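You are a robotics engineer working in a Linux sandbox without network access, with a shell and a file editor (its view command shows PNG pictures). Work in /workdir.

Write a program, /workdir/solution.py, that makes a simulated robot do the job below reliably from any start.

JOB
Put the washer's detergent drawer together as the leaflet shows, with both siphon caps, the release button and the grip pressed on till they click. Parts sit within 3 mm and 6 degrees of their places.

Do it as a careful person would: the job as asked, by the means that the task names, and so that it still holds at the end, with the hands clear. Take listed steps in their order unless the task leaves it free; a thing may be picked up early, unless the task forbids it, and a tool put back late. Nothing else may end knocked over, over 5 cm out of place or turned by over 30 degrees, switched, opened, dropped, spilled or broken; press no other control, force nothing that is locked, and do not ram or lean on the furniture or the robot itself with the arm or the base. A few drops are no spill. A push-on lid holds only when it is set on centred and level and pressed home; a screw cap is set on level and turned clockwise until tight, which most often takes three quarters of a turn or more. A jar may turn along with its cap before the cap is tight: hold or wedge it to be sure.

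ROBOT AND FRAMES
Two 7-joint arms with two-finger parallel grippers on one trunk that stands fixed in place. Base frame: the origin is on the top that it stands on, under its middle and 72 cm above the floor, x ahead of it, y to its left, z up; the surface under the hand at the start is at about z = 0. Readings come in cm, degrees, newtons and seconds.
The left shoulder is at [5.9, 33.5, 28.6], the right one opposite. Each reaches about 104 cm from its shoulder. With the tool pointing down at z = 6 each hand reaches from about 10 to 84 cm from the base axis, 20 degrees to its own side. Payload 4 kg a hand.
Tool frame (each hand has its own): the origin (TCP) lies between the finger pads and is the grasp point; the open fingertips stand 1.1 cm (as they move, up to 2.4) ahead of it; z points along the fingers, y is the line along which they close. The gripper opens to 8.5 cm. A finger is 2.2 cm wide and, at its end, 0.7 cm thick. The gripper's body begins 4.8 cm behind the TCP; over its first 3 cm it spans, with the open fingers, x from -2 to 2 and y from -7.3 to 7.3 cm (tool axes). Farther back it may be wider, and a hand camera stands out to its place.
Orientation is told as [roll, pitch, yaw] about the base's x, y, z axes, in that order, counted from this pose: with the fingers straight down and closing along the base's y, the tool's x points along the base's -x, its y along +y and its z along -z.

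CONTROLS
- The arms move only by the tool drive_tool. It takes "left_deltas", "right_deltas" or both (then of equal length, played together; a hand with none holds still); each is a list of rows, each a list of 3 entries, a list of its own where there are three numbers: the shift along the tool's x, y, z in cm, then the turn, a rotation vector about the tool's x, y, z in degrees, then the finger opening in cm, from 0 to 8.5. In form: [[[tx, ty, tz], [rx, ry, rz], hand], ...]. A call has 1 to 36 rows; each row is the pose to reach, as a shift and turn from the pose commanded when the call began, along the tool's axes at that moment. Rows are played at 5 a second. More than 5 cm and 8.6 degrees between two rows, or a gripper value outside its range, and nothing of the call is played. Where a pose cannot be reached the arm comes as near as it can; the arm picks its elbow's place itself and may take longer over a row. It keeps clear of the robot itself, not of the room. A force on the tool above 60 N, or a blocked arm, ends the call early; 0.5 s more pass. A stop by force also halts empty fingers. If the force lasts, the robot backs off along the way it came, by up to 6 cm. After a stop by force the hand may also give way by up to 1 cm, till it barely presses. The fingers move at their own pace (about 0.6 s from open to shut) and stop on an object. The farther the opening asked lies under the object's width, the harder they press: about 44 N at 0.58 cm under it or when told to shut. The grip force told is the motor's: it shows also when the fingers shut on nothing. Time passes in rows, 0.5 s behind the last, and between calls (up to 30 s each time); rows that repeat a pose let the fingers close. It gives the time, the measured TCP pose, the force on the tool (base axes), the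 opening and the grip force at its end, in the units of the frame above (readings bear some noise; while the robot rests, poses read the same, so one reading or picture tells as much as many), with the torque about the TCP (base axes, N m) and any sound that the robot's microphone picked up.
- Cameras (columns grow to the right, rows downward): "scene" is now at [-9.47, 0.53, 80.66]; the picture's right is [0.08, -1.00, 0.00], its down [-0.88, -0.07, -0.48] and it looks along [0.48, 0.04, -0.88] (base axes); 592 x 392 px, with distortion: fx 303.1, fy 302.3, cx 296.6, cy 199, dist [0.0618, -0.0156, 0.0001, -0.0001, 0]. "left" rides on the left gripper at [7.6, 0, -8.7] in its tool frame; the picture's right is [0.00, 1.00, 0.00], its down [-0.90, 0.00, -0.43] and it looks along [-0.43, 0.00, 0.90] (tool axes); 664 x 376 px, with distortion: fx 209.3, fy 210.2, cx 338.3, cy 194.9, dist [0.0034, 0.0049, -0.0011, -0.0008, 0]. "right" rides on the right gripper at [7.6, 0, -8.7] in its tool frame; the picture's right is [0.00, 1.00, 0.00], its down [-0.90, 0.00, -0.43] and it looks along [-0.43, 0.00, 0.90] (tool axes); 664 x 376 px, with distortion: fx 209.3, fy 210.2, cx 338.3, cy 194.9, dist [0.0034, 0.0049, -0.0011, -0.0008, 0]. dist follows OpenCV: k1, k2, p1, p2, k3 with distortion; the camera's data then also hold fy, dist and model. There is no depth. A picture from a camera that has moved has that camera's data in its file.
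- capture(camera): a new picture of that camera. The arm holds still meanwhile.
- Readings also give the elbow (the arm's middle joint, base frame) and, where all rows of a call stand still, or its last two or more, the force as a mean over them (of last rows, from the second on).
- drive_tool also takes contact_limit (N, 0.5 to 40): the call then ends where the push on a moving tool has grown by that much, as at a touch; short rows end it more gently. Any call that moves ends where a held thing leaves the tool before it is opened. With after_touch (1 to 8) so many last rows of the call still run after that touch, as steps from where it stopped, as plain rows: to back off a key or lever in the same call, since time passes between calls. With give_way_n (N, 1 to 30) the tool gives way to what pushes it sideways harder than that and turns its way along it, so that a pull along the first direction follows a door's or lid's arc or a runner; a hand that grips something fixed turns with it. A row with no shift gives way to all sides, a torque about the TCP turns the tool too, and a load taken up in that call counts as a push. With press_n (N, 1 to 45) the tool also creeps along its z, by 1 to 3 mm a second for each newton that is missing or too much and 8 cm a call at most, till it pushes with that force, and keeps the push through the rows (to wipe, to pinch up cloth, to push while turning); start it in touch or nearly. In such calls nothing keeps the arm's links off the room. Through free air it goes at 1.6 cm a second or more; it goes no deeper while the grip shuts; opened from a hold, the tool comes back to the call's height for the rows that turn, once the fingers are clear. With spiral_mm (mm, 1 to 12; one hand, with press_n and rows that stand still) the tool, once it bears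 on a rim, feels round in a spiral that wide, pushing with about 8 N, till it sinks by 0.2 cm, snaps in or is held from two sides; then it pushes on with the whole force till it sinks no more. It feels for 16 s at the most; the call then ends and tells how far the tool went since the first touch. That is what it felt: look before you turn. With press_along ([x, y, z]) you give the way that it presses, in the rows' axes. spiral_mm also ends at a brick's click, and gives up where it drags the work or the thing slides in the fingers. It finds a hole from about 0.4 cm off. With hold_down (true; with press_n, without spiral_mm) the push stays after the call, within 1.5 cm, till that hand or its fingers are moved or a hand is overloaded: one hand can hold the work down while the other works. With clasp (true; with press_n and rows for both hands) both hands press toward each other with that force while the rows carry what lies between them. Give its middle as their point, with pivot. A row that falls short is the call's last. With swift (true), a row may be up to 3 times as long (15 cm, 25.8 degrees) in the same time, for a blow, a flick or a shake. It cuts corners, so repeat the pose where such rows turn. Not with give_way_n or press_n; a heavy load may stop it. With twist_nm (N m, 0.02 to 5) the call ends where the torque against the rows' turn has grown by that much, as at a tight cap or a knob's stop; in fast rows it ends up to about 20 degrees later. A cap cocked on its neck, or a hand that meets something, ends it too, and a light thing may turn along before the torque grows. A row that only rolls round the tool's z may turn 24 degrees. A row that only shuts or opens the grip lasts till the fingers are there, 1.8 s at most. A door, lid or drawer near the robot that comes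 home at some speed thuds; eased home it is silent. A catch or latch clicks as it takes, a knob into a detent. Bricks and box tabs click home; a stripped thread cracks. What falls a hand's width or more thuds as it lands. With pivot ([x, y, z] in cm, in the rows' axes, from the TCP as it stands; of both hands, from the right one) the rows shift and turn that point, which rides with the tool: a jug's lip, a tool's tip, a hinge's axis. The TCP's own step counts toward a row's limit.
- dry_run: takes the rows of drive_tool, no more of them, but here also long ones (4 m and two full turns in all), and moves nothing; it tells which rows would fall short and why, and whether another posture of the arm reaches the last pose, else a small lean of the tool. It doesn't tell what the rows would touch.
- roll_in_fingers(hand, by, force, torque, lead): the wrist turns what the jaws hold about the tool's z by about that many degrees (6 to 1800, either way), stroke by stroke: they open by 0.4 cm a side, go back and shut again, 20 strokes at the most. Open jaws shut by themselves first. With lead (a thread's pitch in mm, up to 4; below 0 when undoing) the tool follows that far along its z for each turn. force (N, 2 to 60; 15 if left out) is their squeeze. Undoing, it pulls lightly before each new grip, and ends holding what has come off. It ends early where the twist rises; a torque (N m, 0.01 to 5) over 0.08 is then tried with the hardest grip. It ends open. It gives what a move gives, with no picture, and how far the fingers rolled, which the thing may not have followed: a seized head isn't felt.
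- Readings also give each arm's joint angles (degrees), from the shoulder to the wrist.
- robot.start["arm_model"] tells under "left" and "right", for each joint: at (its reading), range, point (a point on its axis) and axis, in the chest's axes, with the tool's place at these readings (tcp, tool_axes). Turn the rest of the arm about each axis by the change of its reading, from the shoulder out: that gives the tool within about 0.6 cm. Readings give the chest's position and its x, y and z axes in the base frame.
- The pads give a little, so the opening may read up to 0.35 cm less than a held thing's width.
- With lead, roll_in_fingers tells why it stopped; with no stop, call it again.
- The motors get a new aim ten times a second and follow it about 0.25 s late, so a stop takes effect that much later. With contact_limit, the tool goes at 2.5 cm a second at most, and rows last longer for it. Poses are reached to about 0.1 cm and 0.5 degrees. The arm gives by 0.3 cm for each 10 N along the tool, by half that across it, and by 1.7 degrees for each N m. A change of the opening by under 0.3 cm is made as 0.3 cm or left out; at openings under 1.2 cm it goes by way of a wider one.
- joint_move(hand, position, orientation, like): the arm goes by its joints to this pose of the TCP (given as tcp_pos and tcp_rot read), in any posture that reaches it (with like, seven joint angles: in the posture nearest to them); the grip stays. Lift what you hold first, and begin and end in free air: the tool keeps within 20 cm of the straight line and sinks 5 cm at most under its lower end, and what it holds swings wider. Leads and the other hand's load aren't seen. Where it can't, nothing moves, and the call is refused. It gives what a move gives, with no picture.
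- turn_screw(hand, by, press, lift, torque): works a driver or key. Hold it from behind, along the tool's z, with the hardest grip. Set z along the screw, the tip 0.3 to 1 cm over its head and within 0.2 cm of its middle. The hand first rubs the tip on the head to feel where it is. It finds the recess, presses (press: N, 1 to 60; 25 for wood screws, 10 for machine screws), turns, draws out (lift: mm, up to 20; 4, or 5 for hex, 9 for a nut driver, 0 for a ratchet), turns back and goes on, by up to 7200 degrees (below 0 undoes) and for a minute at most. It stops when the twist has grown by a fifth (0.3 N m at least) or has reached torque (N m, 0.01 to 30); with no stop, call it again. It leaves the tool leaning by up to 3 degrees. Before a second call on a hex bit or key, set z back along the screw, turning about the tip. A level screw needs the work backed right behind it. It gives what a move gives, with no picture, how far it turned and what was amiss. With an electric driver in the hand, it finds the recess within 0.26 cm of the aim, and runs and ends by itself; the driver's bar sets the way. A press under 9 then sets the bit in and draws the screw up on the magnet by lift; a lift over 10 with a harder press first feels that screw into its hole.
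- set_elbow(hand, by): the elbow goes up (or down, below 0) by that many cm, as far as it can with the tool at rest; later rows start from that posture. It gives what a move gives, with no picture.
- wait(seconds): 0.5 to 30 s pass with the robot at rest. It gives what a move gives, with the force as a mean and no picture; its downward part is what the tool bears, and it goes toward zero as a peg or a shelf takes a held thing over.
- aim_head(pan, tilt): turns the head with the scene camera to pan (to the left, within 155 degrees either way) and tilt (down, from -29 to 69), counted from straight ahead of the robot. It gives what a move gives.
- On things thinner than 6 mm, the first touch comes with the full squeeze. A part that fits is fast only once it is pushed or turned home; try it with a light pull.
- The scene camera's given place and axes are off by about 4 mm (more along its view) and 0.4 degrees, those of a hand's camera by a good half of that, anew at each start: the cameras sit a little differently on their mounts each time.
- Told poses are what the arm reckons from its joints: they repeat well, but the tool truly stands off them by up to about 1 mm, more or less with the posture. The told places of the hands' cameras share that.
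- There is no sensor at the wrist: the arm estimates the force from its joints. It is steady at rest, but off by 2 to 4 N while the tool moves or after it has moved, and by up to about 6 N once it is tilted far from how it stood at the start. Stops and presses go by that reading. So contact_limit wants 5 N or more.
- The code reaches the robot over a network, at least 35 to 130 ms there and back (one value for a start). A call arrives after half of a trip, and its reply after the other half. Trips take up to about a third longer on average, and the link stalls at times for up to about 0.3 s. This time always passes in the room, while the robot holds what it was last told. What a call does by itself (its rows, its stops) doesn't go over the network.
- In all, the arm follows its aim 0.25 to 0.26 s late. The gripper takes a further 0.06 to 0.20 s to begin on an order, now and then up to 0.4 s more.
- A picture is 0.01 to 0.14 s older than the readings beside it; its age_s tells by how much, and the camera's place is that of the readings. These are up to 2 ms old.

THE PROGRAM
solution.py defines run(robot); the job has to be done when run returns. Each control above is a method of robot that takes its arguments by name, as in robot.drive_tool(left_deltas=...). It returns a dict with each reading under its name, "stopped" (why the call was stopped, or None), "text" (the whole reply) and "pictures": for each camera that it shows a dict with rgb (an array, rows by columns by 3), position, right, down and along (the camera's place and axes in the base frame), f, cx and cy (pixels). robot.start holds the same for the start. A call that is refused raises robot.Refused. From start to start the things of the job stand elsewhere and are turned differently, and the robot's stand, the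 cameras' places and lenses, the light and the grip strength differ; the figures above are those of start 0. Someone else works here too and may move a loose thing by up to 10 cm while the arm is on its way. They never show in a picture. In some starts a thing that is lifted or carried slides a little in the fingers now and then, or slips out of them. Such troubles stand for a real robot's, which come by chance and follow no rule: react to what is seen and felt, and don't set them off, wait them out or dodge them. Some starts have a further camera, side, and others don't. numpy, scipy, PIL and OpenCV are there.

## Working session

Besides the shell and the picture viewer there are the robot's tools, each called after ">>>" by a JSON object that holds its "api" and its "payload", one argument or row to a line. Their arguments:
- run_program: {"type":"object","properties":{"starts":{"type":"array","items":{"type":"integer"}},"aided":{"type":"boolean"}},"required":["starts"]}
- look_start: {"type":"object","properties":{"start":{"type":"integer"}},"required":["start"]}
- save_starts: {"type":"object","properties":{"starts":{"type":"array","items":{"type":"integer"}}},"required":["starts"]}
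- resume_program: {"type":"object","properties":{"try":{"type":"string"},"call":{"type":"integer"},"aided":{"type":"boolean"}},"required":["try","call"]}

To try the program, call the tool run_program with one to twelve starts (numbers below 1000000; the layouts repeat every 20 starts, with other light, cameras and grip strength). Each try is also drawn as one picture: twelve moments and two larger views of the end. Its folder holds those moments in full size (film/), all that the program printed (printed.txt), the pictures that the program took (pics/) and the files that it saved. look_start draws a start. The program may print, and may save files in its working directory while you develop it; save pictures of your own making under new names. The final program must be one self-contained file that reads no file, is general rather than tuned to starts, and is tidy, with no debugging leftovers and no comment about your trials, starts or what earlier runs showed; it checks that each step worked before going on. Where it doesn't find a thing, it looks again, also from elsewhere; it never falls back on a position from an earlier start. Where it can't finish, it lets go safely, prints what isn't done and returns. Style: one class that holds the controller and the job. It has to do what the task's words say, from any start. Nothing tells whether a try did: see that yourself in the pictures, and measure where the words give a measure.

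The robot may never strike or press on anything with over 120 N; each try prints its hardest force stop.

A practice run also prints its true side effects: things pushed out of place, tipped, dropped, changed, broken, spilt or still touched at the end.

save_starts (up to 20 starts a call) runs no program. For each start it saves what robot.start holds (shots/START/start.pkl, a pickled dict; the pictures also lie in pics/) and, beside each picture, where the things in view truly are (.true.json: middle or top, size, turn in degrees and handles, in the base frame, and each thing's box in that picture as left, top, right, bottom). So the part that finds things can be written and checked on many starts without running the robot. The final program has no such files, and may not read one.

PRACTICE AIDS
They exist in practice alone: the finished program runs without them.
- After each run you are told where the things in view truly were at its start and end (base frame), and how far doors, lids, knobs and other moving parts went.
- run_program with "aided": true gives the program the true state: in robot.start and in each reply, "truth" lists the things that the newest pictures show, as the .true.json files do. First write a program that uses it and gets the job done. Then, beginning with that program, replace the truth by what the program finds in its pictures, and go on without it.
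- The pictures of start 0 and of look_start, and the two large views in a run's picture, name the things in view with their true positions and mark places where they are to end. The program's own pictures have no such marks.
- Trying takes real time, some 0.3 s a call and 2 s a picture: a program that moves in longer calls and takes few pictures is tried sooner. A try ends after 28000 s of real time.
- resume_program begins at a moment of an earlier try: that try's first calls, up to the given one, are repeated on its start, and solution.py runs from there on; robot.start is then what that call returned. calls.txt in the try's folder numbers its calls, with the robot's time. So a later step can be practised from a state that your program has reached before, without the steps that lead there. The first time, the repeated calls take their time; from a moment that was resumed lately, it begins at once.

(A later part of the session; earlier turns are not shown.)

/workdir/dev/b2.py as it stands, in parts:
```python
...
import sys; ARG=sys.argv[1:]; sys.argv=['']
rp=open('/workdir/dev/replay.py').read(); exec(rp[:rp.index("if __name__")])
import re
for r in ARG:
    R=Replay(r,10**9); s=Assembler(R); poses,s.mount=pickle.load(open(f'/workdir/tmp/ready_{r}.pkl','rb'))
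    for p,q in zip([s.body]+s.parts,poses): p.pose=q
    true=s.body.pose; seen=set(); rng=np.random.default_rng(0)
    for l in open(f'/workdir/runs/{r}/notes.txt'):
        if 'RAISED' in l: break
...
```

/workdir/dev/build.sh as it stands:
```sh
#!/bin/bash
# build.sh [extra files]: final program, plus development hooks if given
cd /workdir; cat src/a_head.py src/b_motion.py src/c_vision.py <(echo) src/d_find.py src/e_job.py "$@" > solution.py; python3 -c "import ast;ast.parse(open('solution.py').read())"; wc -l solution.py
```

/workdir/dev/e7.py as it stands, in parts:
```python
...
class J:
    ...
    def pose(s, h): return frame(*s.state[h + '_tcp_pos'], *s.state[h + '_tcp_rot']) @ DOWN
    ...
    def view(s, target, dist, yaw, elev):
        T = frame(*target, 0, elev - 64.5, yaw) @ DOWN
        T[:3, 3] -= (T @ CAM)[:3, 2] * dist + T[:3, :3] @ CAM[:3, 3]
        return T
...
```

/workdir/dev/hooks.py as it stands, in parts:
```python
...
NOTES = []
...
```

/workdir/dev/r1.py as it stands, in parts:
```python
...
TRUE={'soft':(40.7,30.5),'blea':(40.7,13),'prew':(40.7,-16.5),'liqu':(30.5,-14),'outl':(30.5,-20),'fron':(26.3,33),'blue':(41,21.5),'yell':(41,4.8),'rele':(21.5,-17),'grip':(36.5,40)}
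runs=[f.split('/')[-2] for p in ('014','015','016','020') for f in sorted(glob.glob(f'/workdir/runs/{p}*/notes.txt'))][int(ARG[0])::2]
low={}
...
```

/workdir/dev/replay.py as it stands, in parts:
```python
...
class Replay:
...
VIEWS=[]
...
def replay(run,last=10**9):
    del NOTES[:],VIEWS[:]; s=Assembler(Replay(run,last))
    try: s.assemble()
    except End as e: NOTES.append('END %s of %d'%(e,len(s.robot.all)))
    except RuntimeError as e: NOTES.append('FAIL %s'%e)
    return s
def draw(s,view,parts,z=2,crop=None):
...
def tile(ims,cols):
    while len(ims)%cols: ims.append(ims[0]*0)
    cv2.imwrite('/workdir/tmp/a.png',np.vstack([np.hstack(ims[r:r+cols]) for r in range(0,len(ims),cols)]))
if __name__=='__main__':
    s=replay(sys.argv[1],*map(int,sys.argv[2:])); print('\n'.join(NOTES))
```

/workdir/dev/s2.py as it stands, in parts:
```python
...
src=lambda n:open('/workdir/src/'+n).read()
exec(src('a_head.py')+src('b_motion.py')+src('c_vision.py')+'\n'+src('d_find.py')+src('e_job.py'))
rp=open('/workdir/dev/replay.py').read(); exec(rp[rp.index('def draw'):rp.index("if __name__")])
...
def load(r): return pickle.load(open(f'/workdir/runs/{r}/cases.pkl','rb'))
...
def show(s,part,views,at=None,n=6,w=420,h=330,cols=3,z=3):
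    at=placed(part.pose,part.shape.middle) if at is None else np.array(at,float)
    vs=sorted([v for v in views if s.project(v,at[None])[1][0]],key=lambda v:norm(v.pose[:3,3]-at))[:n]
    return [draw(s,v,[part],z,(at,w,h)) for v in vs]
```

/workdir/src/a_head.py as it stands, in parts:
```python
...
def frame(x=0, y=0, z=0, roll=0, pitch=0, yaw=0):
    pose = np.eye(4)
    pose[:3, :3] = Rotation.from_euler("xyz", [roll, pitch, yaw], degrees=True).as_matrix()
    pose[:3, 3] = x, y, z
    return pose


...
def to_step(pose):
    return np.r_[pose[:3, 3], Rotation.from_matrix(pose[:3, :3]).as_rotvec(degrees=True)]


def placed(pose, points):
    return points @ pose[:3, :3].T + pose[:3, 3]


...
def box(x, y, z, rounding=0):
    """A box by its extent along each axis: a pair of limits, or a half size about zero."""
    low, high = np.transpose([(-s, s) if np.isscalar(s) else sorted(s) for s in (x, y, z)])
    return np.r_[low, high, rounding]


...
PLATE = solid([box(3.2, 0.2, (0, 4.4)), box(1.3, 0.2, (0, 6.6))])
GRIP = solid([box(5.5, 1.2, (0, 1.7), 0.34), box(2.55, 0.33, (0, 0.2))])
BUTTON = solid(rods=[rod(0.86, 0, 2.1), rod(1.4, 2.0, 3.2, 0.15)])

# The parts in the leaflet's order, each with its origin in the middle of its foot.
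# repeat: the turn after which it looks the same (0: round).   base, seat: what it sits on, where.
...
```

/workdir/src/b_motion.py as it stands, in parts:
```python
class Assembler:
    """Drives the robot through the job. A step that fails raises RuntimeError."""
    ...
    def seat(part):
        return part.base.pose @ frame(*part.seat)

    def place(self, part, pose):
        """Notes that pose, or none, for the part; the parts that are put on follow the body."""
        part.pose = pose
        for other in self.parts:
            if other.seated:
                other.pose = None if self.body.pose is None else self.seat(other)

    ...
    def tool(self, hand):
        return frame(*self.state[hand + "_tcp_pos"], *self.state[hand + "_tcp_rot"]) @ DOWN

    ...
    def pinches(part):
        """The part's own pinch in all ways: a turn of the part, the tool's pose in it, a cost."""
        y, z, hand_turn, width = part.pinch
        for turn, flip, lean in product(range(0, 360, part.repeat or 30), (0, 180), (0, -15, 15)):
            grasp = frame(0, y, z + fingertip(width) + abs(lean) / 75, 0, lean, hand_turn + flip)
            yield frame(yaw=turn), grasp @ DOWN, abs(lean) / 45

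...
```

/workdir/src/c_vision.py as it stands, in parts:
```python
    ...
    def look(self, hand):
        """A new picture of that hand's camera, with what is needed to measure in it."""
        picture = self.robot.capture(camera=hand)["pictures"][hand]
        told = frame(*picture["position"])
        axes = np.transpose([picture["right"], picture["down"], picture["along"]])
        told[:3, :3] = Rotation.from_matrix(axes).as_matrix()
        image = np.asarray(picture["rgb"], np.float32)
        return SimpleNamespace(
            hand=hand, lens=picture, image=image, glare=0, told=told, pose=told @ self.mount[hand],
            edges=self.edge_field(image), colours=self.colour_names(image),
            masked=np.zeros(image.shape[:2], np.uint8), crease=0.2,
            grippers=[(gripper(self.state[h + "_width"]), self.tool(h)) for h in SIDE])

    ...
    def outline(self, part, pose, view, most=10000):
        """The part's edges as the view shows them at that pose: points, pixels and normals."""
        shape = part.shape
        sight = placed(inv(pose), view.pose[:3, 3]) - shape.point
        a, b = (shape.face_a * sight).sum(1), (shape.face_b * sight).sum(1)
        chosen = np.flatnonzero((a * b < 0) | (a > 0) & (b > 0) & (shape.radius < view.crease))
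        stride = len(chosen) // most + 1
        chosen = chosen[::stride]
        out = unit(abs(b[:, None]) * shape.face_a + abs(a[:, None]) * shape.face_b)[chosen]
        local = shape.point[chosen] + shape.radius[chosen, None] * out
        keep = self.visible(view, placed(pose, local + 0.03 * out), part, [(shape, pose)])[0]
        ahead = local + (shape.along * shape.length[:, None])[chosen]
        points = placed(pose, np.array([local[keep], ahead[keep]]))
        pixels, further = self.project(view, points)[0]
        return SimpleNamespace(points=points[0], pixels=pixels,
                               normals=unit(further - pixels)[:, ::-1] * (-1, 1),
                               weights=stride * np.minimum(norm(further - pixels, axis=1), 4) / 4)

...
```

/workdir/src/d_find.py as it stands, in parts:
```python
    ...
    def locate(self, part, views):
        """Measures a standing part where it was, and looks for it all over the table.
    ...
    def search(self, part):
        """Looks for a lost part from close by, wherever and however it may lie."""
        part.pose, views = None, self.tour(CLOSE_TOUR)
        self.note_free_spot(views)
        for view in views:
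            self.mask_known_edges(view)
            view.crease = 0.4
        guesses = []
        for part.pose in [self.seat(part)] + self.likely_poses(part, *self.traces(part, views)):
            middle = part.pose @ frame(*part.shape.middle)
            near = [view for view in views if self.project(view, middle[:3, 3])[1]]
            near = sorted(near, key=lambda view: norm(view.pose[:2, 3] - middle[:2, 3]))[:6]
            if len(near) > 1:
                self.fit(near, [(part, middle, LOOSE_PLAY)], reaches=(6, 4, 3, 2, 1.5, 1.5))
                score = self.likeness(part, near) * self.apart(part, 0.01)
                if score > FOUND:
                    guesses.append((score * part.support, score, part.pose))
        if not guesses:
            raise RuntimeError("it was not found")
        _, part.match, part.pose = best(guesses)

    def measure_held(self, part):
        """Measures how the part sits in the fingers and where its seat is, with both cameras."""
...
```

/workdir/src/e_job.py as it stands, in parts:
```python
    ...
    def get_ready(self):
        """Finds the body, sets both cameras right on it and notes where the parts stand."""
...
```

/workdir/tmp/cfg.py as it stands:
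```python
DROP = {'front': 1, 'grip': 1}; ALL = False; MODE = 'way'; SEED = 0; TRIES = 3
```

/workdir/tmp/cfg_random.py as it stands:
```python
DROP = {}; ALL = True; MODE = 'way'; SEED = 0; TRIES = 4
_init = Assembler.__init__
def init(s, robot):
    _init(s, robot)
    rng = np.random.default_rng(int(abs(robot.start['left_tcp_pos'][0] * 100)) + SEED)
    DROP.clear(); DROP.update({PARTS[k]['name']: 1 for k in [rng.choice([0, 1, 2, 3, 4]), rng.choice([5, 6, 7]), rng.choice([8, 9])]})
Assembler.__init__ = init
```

```bash
cd /workdir && grep -h "locate grip 1\|held grip" runs/015_start{57,58,59,61}/notes.txt runs/016*/notes.txt runs/026_start{24,26,27}/notes.txt | cut -c1-140; cat > dev/g1.py <<'E'
import sys; ARG=sys.argv[1:]; sys.argv=['']
rp=open('/workdir/dev/replay.py').read(); exec(rp[:rp.index("if __name__")])
exec(open('/workdir/dev/drops.py').read()); DROP={'front':1,'grip':1}; ALL=False; MODE='way'; SEED=0; TRIES=3
s=replay('026_start25',105); p=s.parts[9]; ims=[draw(s,VIEWS[-1],[p],3,((36,40,2),640,560))]
p.pose=frame(36.5,40,.9); ims.append(draw(s,VIEWS[-1],[p],3,((36,40,2),640,560))); print(NOTES[-2:])
tile(ims,2)
E
python3 dev/g1.py
```

```text
400.1 #279 locate grip 1 0.58 [36.02 39.98  0.9   0.    0.    0.04]
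412.5 #289 held grip 0.5 [ 0.06 -0.   -0.05  0.    0.35  0.  ] body 0.59 off [ 0.1   0.12  4.07 -0.02 -0.23 -0.65]
415.5 #293 held grip 0.64 [ 0.49 -0.   -0.09  0.   -0.51  0.  ] body 0.57 off [ 0.39  0.01  1.71  0.16  0.71 -0.17]
409.0 #278 locate grip 1 0.72 [35.96 40.    0.9   0.    0.    0.06]
422.1 #288 held grip 0.53 [ 0.19 -0.    0.14  0.   -1.19  0.  ] body 0.63 off [ 0.11  0.14  3.92  0.34  1.47 -0.86]
425.2 #292 held grip 0.69 [ 0.21 -0.    0.03  0.   -2.05  0.  ] body 0.6 off [-0.01 -0.11  1.93 -0.13  0.72  0.77]
430.6 #299 held grip 0.69 [ 0.66 -0.   -0.03  0.   -2.75  0.  ] body 0.6 off [ 0.43  0.06  1.74  0.1   0.39 -0.51]
403.9 #292 locate grip 1 0.58 [35.8  39.97  0.9   0.    0.    0.01]
416.8 #302 held grip 0.52 [ 0.14  0.   -0.11 -0.   -0.19 -0.  ] body 0.61 off [ 0.19 -0.03  4.16  0.17  0.31 -0.14]
419.8 #306 held grip 0.68 [ 0.68 -0.   -0.22  0.    0.12  0.  ] body 0.59 off [ 0.51  0.02  1.71 -0.06 -0.2  -0.37]
425.0 #313 held grip 0.73 [ 0.64 -0.   -0.22  0.   -0.    0.  ] body 0.59 off [0.   0.03 1.81 0.06 0.11 0.28]
386.1 #269 locate grip 1 0.66 [35.87 40.04  0.88  0.   -0.02  0.14]
399.4 #279 held grip 0.5 [ 0.1  -0.    0.08  0.    1.66  0.  ] body 0.64 off [ 0.23 -0.    3.91  0.   -1.27 -0.96]
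402.3 #283 held grip 0.72 [ 0.6  -0.   -0.12  0.   -0.24  0.  ] body 0.62 off [ 0.42 -0.08  1.85 -0.27  2.15  0.29]
285.5 #137 locate grip 1 0.85 [35.89 40.03  0.89  0.   -0.    0.08]
360.6 #180 locate grip 1 0.7 [33.69 37.04  0.78  3.17  0.01  0.8 ]
374.3 #190 held grip 0.52 [-0.06 -0.   -0.16  0.   -0.44 -0.  ] body 0.58 off [-0.02  0.09  4.15  0.29  0.55 -0.27]
377.6 #194 held grip 0.68 [ 0.49 -0.   -0.3  -0.    0.11  0.  ] body 0.59 off [ 0.56 -0.1   1.76  0.03 -0.6   0.58]
216.6 #105 locate grip 1 0.87 [35.95 40.06  0.89  0.   -0.02  0.13]
290.0 #148 locate grip 1 0.66 [34.19 36.99  0.89  3.52 -0.3  -1.95]
305.1 #158 held grip 0.53 [ 0.05 -0.    0.   -0.    1.1  -0.  ] body 0.58 off [ 0.13 -0.03  3.97  0.17 -1.04  0.02]
308.2 #162 held grip 0.54 [ 0.64 -0.   -0.12 -0.   -0.7  -0.  ] body 0.57 off [ 0.36  0.13  1.76  0.24  1.66 -0.42]
313.8 #169 held grip 0.57 [ 0.51 -0.   -0.11 -0.   -1.09 -0.  ] body 0.56 off [-0.11  0.01  1.8   0.28  0.27  0.44]
319.4 #176 held grip 0.61 [ 0.53 -0.   -0.19 -0.   -0.44 -0.  ] body 0.56 off [ 0.05 -0.14  1.89 -0.46 -0.69  0.19]
292.5 #144 locate grip 1 0.76 [35.85 40.    0.87  0.    0.   -0.14]
364.9 #187 locate grip 1 0.78 [35.71 39.63  0.74  1.94  0.08  7.96]
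380.0 #197 held grip 0.54 [ 0.15 -0.   -0.19 -0.    0.79  0.  ] body 0.6 off [ 0.22  0.11  4.09  0.04 -0.95 -0.9 ]
383.2 #201 held grip 0.79 [ 0.64 -0.   -0.32 -0.   -0.09 -0.  ] body 0.59 off [ 0.39 -0.03  1.8   0.16  0.76  0.77]
Trouble with the front: let fall.
['210.5 #105 locate grip 1 0.79 [35.98 40.03  0.88  0.   -0.02 -0.57]', 'END 106 of 258']
```

View /workdir/tmp/a.png

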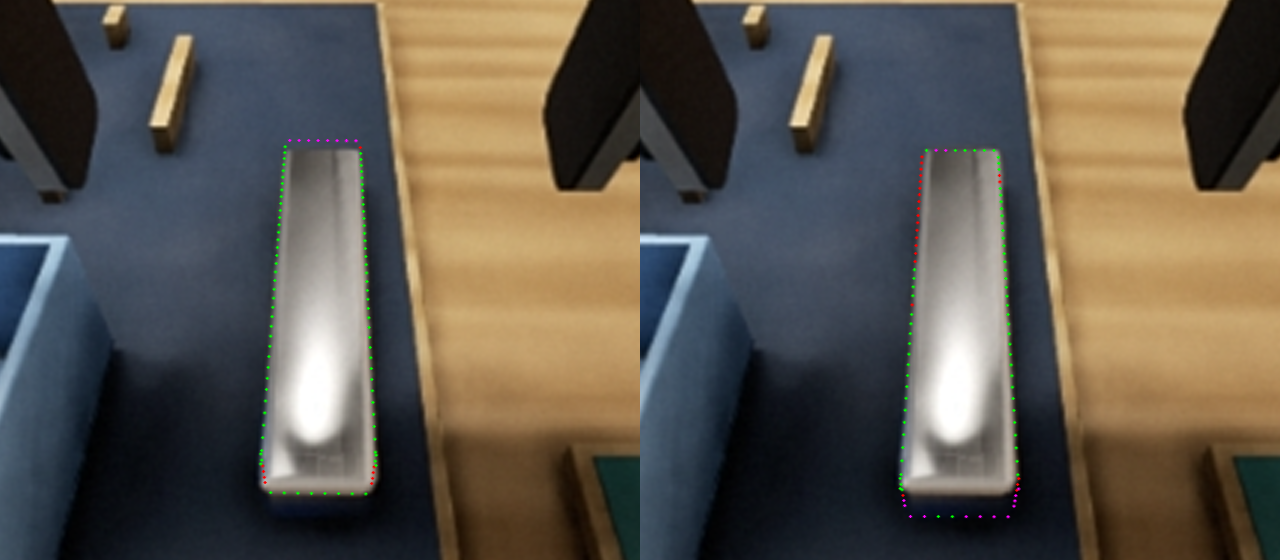

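```bash
cd /workdir && cat > dev/g2.py <<'E'
"""hover and held measurements of front and grip on logs, for two crease settings"""
import sys,glob,re; ARG=sys.argv[1:]; sys.argv=['']
rp=open('/workdir/dev/replay.py').read(); exec(rp[:rp.index("if __name__")])
runs=[f.split('/')[-2] for p in ('015','016','026') for f in sorted(glob.glob(f'/workdir/runs/{p}*/notes.txt'))][int(ARG[0])::2]
if ARG[1:]: exec(ARG[1])
_look=Assembler.look
def look(s,h):
    v=_look(s,h); v.crease=s.cr; return v
Assembler.look=look
for r in runs:
    R=Replay(r,10**9); s=Assembler(R); cache=f'/workdir/tmp/ready_{r}.pkl'; s.cr=.2
    if not os.path.exists(cache):
        try: s.get_ready()
        except End: continue
        pickle.dump(([p.pose for p in [s.body]+s.parts],s.mount),open(cache,'wb'))
    poses,s.mount=pickle.load(open(cache,'rb'))
    for p,q in zip([s.body]+s.parts,poses): p.pose=q
    count={}; out={}
    for l in open(f'/workdir/runs/{r}/notes.txt'):
        if 'done' in l: p=[p for p in s.parts if p.name in l][0]; p.seated=True; s.place(p,s.seat(p))
        m=re.search(r'#(\d+) (locate|held) (front|grip) (?:1 )?[\d.]+ \[(.*?)\]',l)
        if not m or 'locate front 3' in l or 'locate grip 3' in l: continue
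        key=m[2],m[3]; count[key]=count.get(key,0)+1
        if count[key]>1+(m[2]=='held'): continue
        p=[p for p in s.parts if p.name==m[3]][0]; n=int(m[1]); keep=p.pose; body=s.body.pose
        for s.cr in (.2,.4):
            if m[2]=='locate':
                R.log=[0]*n; s.state=R.all[n-1][2]; p.pose=keep
                if keep is None: continue
                s.locate(p,[s.look('left')]); t='%.2f,%.2f(%.2f)'%(*(p.pose[:2,3]-((36.5,40) if p.name=='grip' else (26.3,33))),p.match); p.pose=keep
            else:
                R.log=[0]*(n-1); s.state=R.all[n-2][2]; s.place(s.body,body)
                p.grasp=min((g for _,g,_ in s.pinches(p)),key=lambda g:norm(to_step(inv(s.seat(p)@g)@s.tool('left'))[3:])); p.slide=np.zeros(6)
                s.measure_held(p); t='%.2f,%.2f(%.2f)'%(*p.slide[[0,2]],p.match); p.pose=None if count[key]==9 else p.pose
            out.setdefault(p.name,[]).append(t)
    for k,v in out.items(): print(r[:3]+r[9:],k[:2],' | '.join(' '.join(v[i:i+2]) for i in range(0,len(v),2)),flush=True)
E
(python3 dev/g2.py 0 > tmp/r0.txt 2>&1 &) ; python3 dev/g2.py 1 > tmp/r1.txt 2>&1; sleep 30; cat tmp/r0.txt tmp/r1.txt | sort -k2,2 -k1,1
```

```text
01558 fr 0.02,-0.02(0.51) 0.04,-0.02(0.50) | -0.07,-0.01(0.59) -0.08,-0.01(0.59) | -0.06,0.03(0.62) -0.06,0.02(0.56)
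01559 fr -0.07,0.01(0.54) -0.05,0.01(0.53) | 0.00,0.01(0.66) -0.01,0.00(0.65) | 0.02,0.02(0.65) 0.03,0.02(0.62)
01561 fr -0.09,-0.01(0.53) -0.04,-0.01(0.55) | 0.01,-0.04(0.69) 0.01,-0.04(0.66) | 0.01,-0.06(0.62) 0.01,-0.08(0.60)
01562 fr -0.03,0.05(0.61) -0.02,0.05(0.61) | -0.02,-0.04(0.58) -0.02,-0.04(0.56) | -0.02,-0.02(0.54) -0.02,-0.03(0.53)
01565 fr -0.05,0.00(0.35) -0.04,0.00(0.35) | -0.05,-0.06(0.64) -0.06,-0.06(0.61) | -0.05,0.00(0.66) -0.05,-0.00(0.60)
01566 fr -0.04,-0.01(0.65) -0.02,-0.01(0.65) | 0.00,-0.03(0.70) 0.01,-0.03(0.67) | -0.03,-0.03(0.67) -0.03,-0.04(0.63)
01567 fr -0.02,-0.10(0.44) -0.01,-0.10(0.44) | 0.00,-0.01(0.70) -0.01,-0.01(0.65) | -0.04,-0.01(0.68) -0.04,-0.02(0.66)
01580 fr 0.03,-0.01(0.56) 0.08,-0.01(0.55) | -0.06,-0.06(0.63) -0.08,-0.08(0.60) | -0.03,-0.07(0.62) -0.05,-0.09(0.59)
01588 fr -0.03,0.04(0.44) -0.03,0.04(0.44) | -0.00,-0.09(0.64) 0.00,-0.09(0.63) | 0.02,-0.03(0.69) 0.02,-0.04(0.65)
01657 fr -0.03,0.02(0.61) -0.00,0.02(0.62) | -0.03,-0.00(0.73) -0.02,-0.01(0.69) | -0.03,0.02(0.61) -0.02,0.01(0.59)
02624 fr -0.08,0.03(0.48) -0.08,0.03(0.48) | -0.03,0.05(0.66) -0.04,0.06(0.61) | -0.01,-0.01(0.72) -0.01,-0.01(0.70)
02625 fr 0.02,-0.04(0.63) 0.07,-0.04(0.63) | 0.05,-0.07(0.65) 0.05,-0.08(0.63) | 0.03,-0.05(0.66) 0.06,-0.06(0.62)
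02626 fr -0.04,0.02(0.58) -0.01,0.02(0.57) | 0.07,-0.02(0.58) 0.08,-0.02(0.58) | 0.04,-0.03(0.62) 0.06,-0.04(0.61)
02627 fr -0.16,0.05(0.55) -0.16,0.05(0.55) | -0.02,-0.00(0.70) -0.02,-0.00(0.66) | -0.03,-0.04(0.70) -0.02,-0.03(0.66)
01558 gr -0.59,-0.02(0.51) -0.48,-0.02(0.55) | -0.08,0.00(0.49) 0.48,-0.09(0.50) | 0.49,-0.07(0.65) 0.50,-0.07(0.60)
01559 gr -0.54,-0.01(0.70) -0.17,-0.00(0.66) | 0.20,0.11(0.53) 0.64,-0.01(0.62) | 0.62,-0.05(0.77) 0.62,-0.05(0.70)
01561 gr -0.70,-0.03(0.57) -0.04,-0.03(0.51) | 0.14,-0.08(0.52) 0.64,-0.21(0.65) | -0.05,0.02(0.62) 0.68,-0.21(0.67)
01562 gr -0.52,0.01(0.71) -0.51,0.01(0.60) | 0.79,0.84(0.65) 1.08,0.70(0.63) | 0.84,0.79(0.67) 0.82,0.78(0.63)
01565 gr 0.08,-4.31(0.32) 0.46,-4.16(0.46) | 0.17,-0.03(0.45) 0.16,-0.11(0.49) | 0.31,-0.05(0.64) 0.33,-0.02(0.59)
01566 gr -0.53,-0.02(0.71) -0.53,-0.02(0.59) | 0.44,-0.20(0.60) 0.19,-0.11(0.59) | 0.44,-0.18(0.74) 0.17,-0.08(0.65)
01567 gr -0.48,-0.09(0.67) -0.48,-0.09(0.55) | 0.47,-0.14(0.65) 0.50,-0.17(0.64) | 0.46,-0.07(0.65) 0.48,-0.05(0.58)
01580 gr -0.58,0.00(0.55) 0.06,-0.00(0.56) | 0.50,-0.21(0.69) -0.05,-0.09(0.60) | 0.52,-0.11(0.65) 0.52,-0.12(0.61)
01588 gr -0.45,0.04(0.65) -0.44,0.04(0.56) | 0.15,-0.06(0.40) 0.46,-0.18(0.49) | 0.46,-0.10(0.58) 0.45,-0.15(0.52)
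01657 gr -0.63,0.04(0.66) -0.03,0.04(0.56) | 0.11,0.02(0.53) 0.11,0.04(0.58) | 0.60,-0.12(0.72) 0.60,-0.14(0.70)
02624 gr -0.61,0.03(0.85) -0.61,0.03(0.74) | 0.48,-0.31(0.61) 0.52,-0.32(0.57) | 0.49,-0.30(0.68) 0.50,-0.31(0.65)
02625 gr -0.52,0.03(0.79) -0.06,0.03(0.65) | 0.05,-0.08(0.54) 0.04,-0.09(0.54) | 0.54,-0.22(0.63) 0.25,-0.13(0.57)
02626 gr -0.55,0.06(0.87) -0.56,0.06(0.69) | 0.05,0.00(0.53) 0.05,-0.02(0.50) | 0.08,0.06(0.52) 0.65,-0.12(0.52)
02627 gr -0.65,-0.00(0.76) -0.10,-0.01(0.60) | 0.15,-0.20(0.54) 0.60,-0.33(0.65) | 0.64,-0.32(0.79) 0.64,-0.33(0.71)
```

```bash
cd /workdir && sed -i 's/(front|grip)/(grip)/; s/for s.cr in (.2,.4)/for s.cr in (.4,)/; s/for i in range(0,len(v),2)/for i in range(0,len(v))/; s/v\[i:i+2\]/v[i:i+1]/' dev/g2.py && C='GRIP.length[(GRIP.point[:,2]<.5)&(abs(GRIP.point[:,0])>5)&(abs(GRIP.along[:,1])>.9)]=0'; (python3 dev/g2.py 0 "$C" > tmp/r0.txt 2>&1 &) ; python3 dev/g2.py 1 "$C" > tmp/r1.txt 2>&1; sleep 15; cat tmp/r0.txt tmp/r1.txt | sort -k2,2 -k1,1
```

```text
01558 gr -0.07,-0.02(0.61) | 0.24,-0.11(0.59) | 0.52,-0.09(0.60)
01559 gr -0.17,-0.00(0.72) | 0.64,-0.02(0.64) | 0.65,-0.06(0.70)
01561 gr -0.04,-0.03(0.59) | 0.66,-0.22(0.65) | 0.70,-0.22(0.67)
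01562 gr -0.01,0.01(0.64) | 1.08,0.75(0.63) | 1.13,0.69(0.71)
01565 gr 0.45,-4.16(0.48) | 0.16,-0.12(0.53) | 0.34,-0.03(0.62)
01566 gr -0.14,-0.02(0.74) | 0.20,-0.11(0.59) | 0.19,-0.09(0.67)
01567 gr 0.02,-0.09(0.60) | 0.07,-0.07(0.59) | 0.17,0.05(0.59)
01580 gr 0.07,-0.00(0.68) | 0.55,-0.25(0.68) | 0.55,-0.13(0.61)
01588 gr 0.04,0.04(0.64) | 0.24,-0.18(0.53) | 0.14,0.04(0.47)
01657 gr -0.03,0.04(0.63) | 0.63,-0.15(0.66) | 0.64,-0.15(0.70)
02624 gr -0.04,0.03(0.78) | 0.19,-0.17(0.58) | 0.22,-0.19(0.58)
02625 gr -0.07,0.03(0.81) | 0.00,-0.07(0.53) | 0.24,-0.11(0.58)
02626 gr -0.02,0.06(0.80) | 0.13,-0.06(0.47) | 0.30,0.05(0.51)
02627 gr -0.10,-0.01(0.69) | 0.69,-0.37(0.62) | 0.68,-0.34(0.71)
```

```bash
cd /workdir && cat > dev/g3.py <<'E'
import sys,glob,re; ARG=sys.argv[1:]; sys.argv=['']
rp=open('/workdir/dev/replay.py').read(); exec(rp[:rp.index("if __name__")])
GRIP.length[(GRIP.point[:,2]<.5)&(abs(GRIP.point[:,0])>5)&(abs(GRIP.along[:,1])>.9)]=0
_look=Assembler.look
def look(s,h):
    v=_look(s,h); v.crease=.4; return v
Assembler.look=look; ims=[]
for r,n in (('026_start26',162),('026_start25',162),('015_start88',0)):
    R=Replay(r,10**9); s=Assembler(R); poses,s.mount=pickle.load(open(f'/workdir/tmp/ready_{r}.pkl','rb'))
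    for p,q in zip([s.body]+s.parts,poses): p.pose=q
    T=open(f'/workdir/runs/{r}/notes.txt').read(); n=n or int(re.findall(r'#(\d+) held grip',T)[1])
    for p in s.parts[:9]:
        if 'done '+p.name in T: p.seated=True; s.place(p,s.seat(p))
    p=s.parts[9]; R.log=[0]*(n-1); s.state=R.all[n-2][2]
    p.grasp=min((g for _,g,_ in s.pinches(p)),key=lambda g:norm(to_step(inv(s.seat(p)@g)@s.tool('left'))[3:])); p.slide=np.r_[.55,0,-.1,0,0,0]
    s.measure_held(p); print(r,p.slide,p.match)
    c=placed(p.pose,p.shape.middle); ims+=[draw(s,VIEWS[-2],[p],2,(c+(2,0,0),500,330)),draw(s,VIEWS[-1],[p],5,(c,780,330))]
tile(ims,2)
E
python3 dev/g3.py
```

```text
026_start26 [ 0.66 -0.   -0.12  0.   -0.97 -0.  ] 0.5388393274231744
026_start25 [ 0.56 -0.   -0.21  0.   -0.94 -0.  ] 0.5951762396543815
015_start88 [ 0.48 -0.   -0.12  0.   -0.19  0.  ] 0.5419218880322338
```

View /workdir/tmp/a.png

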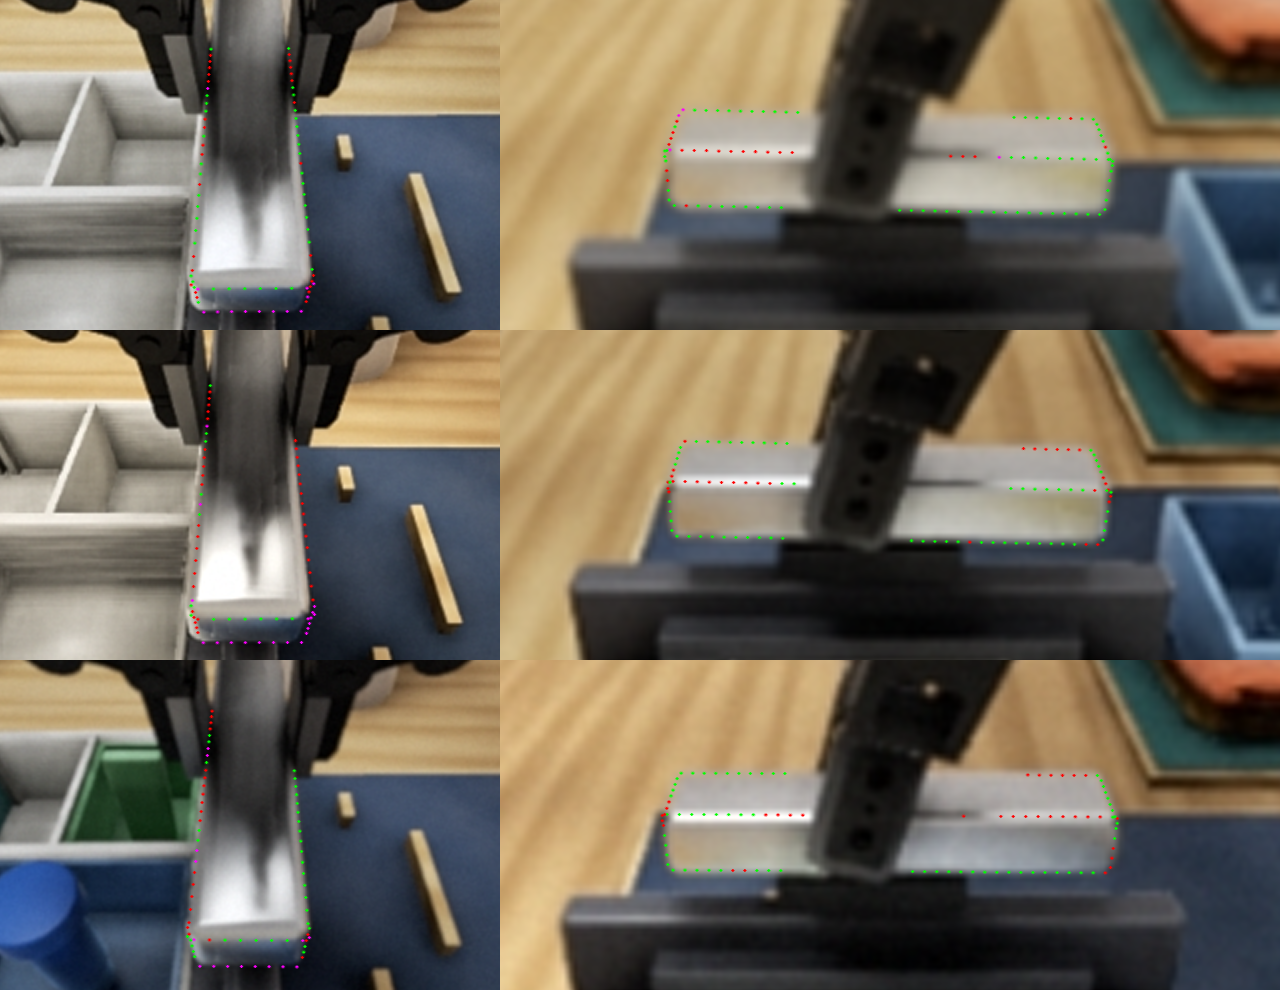

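```bash
cd /workdir && python3 - <<'E'
def sub(f,a,b,n=1):
    t=open('src/'+f).read(); assert t.count(a)>=1,(f,a); open('src/'+f,'w').write(t.replace(a,b) if n==0 else t.replace(a,b,n))
sub('a_head.py','''box(2.55, 0.33, (0, 0.2))])
''','''box(2.55, 0.33, (0, 0.2))])
# The grip's chrome ends mirror the board, so that their lower edges don't show.
GRIP.length[(GRIP.point[:, 2] < 0.5) & (abs(GRIP.point[:, 0]) > 5)] = 0
''')
sub('c_vision.py',', crease=0.2,',',')
sub('c_vision.py','shape.radius < view.crease','shape.radius < 0.4')
sub('d_find.py','''            view.crease = 0.4
''','')
E
grep -n crease src/*.py; rm -f tmp/ready_*.pkl; (python3 dev/r1.py 0 fresh > tmp/r0.txt 2>&1 &) ; python3 dev/r1.py 1 fresh > tmp/r1.txt 2>&1; sleep 50; cat tmp/r0.txt tmp/r1.txt | cut -c1-330
```

```text
014_start56 279 grip off 0.38 0.70
015_start58 279 grip off 0.51 0.63
015_start61 292 grip off 0.66 0.60
015_start67 275 grip off 0.49 0.61
015_start88 303 grip off 0.48 0.65
8 runs survey soft 0.36 survey blea 0.56 survey prew 0.63 survey blue 0.51 survey yell 0.60 survey liqu 0.38 survey outl 0.36 survey rele 0.59 survey fron 0.45 survey grip 0.60 soft 0.68 blea 0.74 prew 0.71 blue 0.32 yell 0.56 liqu 0.42 outl 0.35 rele 0.46 fron 0.34 grip 0.60
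015_start59 278 grip off 0.37 0.73
015_start62 278 grip off 0.67 0.66
015_start66 280 grip off 0.39 0.75
015_start80 275 grip off 0.53 0.69
016_start57 269 grip off 0.60 0.64
7 runs survey soft 0.37 survey blea 0.72 survey prew 0.83 survey blue 0.53 survey yell 0.64 survey liqu 0.48 survey outl 0.37 survey rele 0.67 survey fron 0.57 survey grip 0.60 soft 0.77 blea 0.88 prew 0.89 blue 0.41 yell 0.53 liqu 0.47 outl 0.42 rele 0.50 fron 0.53 grip 0.64
```

```bash
cd /workdir && cp tmp/cfg_random.py tmp/cfg.py && dev/build.sh dev/hooks.py dev/drops.py tmp/cfg.py && python3 dev/replay.py 026_start25 104 | tail -3 | cut -c1-150
```

```text
1275 solution.py
 44.0 #18 locate release button 3 0.75 [ 21.46 -17.02   0.9   -0.01   0.    -0.43]
 44.0 #18 mounts [-0.02  0.18  0.13 -0.02 -0.08 -0.09] [-0.1   0.23 -0.95  0.21 -0.01  0.01]
END 22 of 258
```

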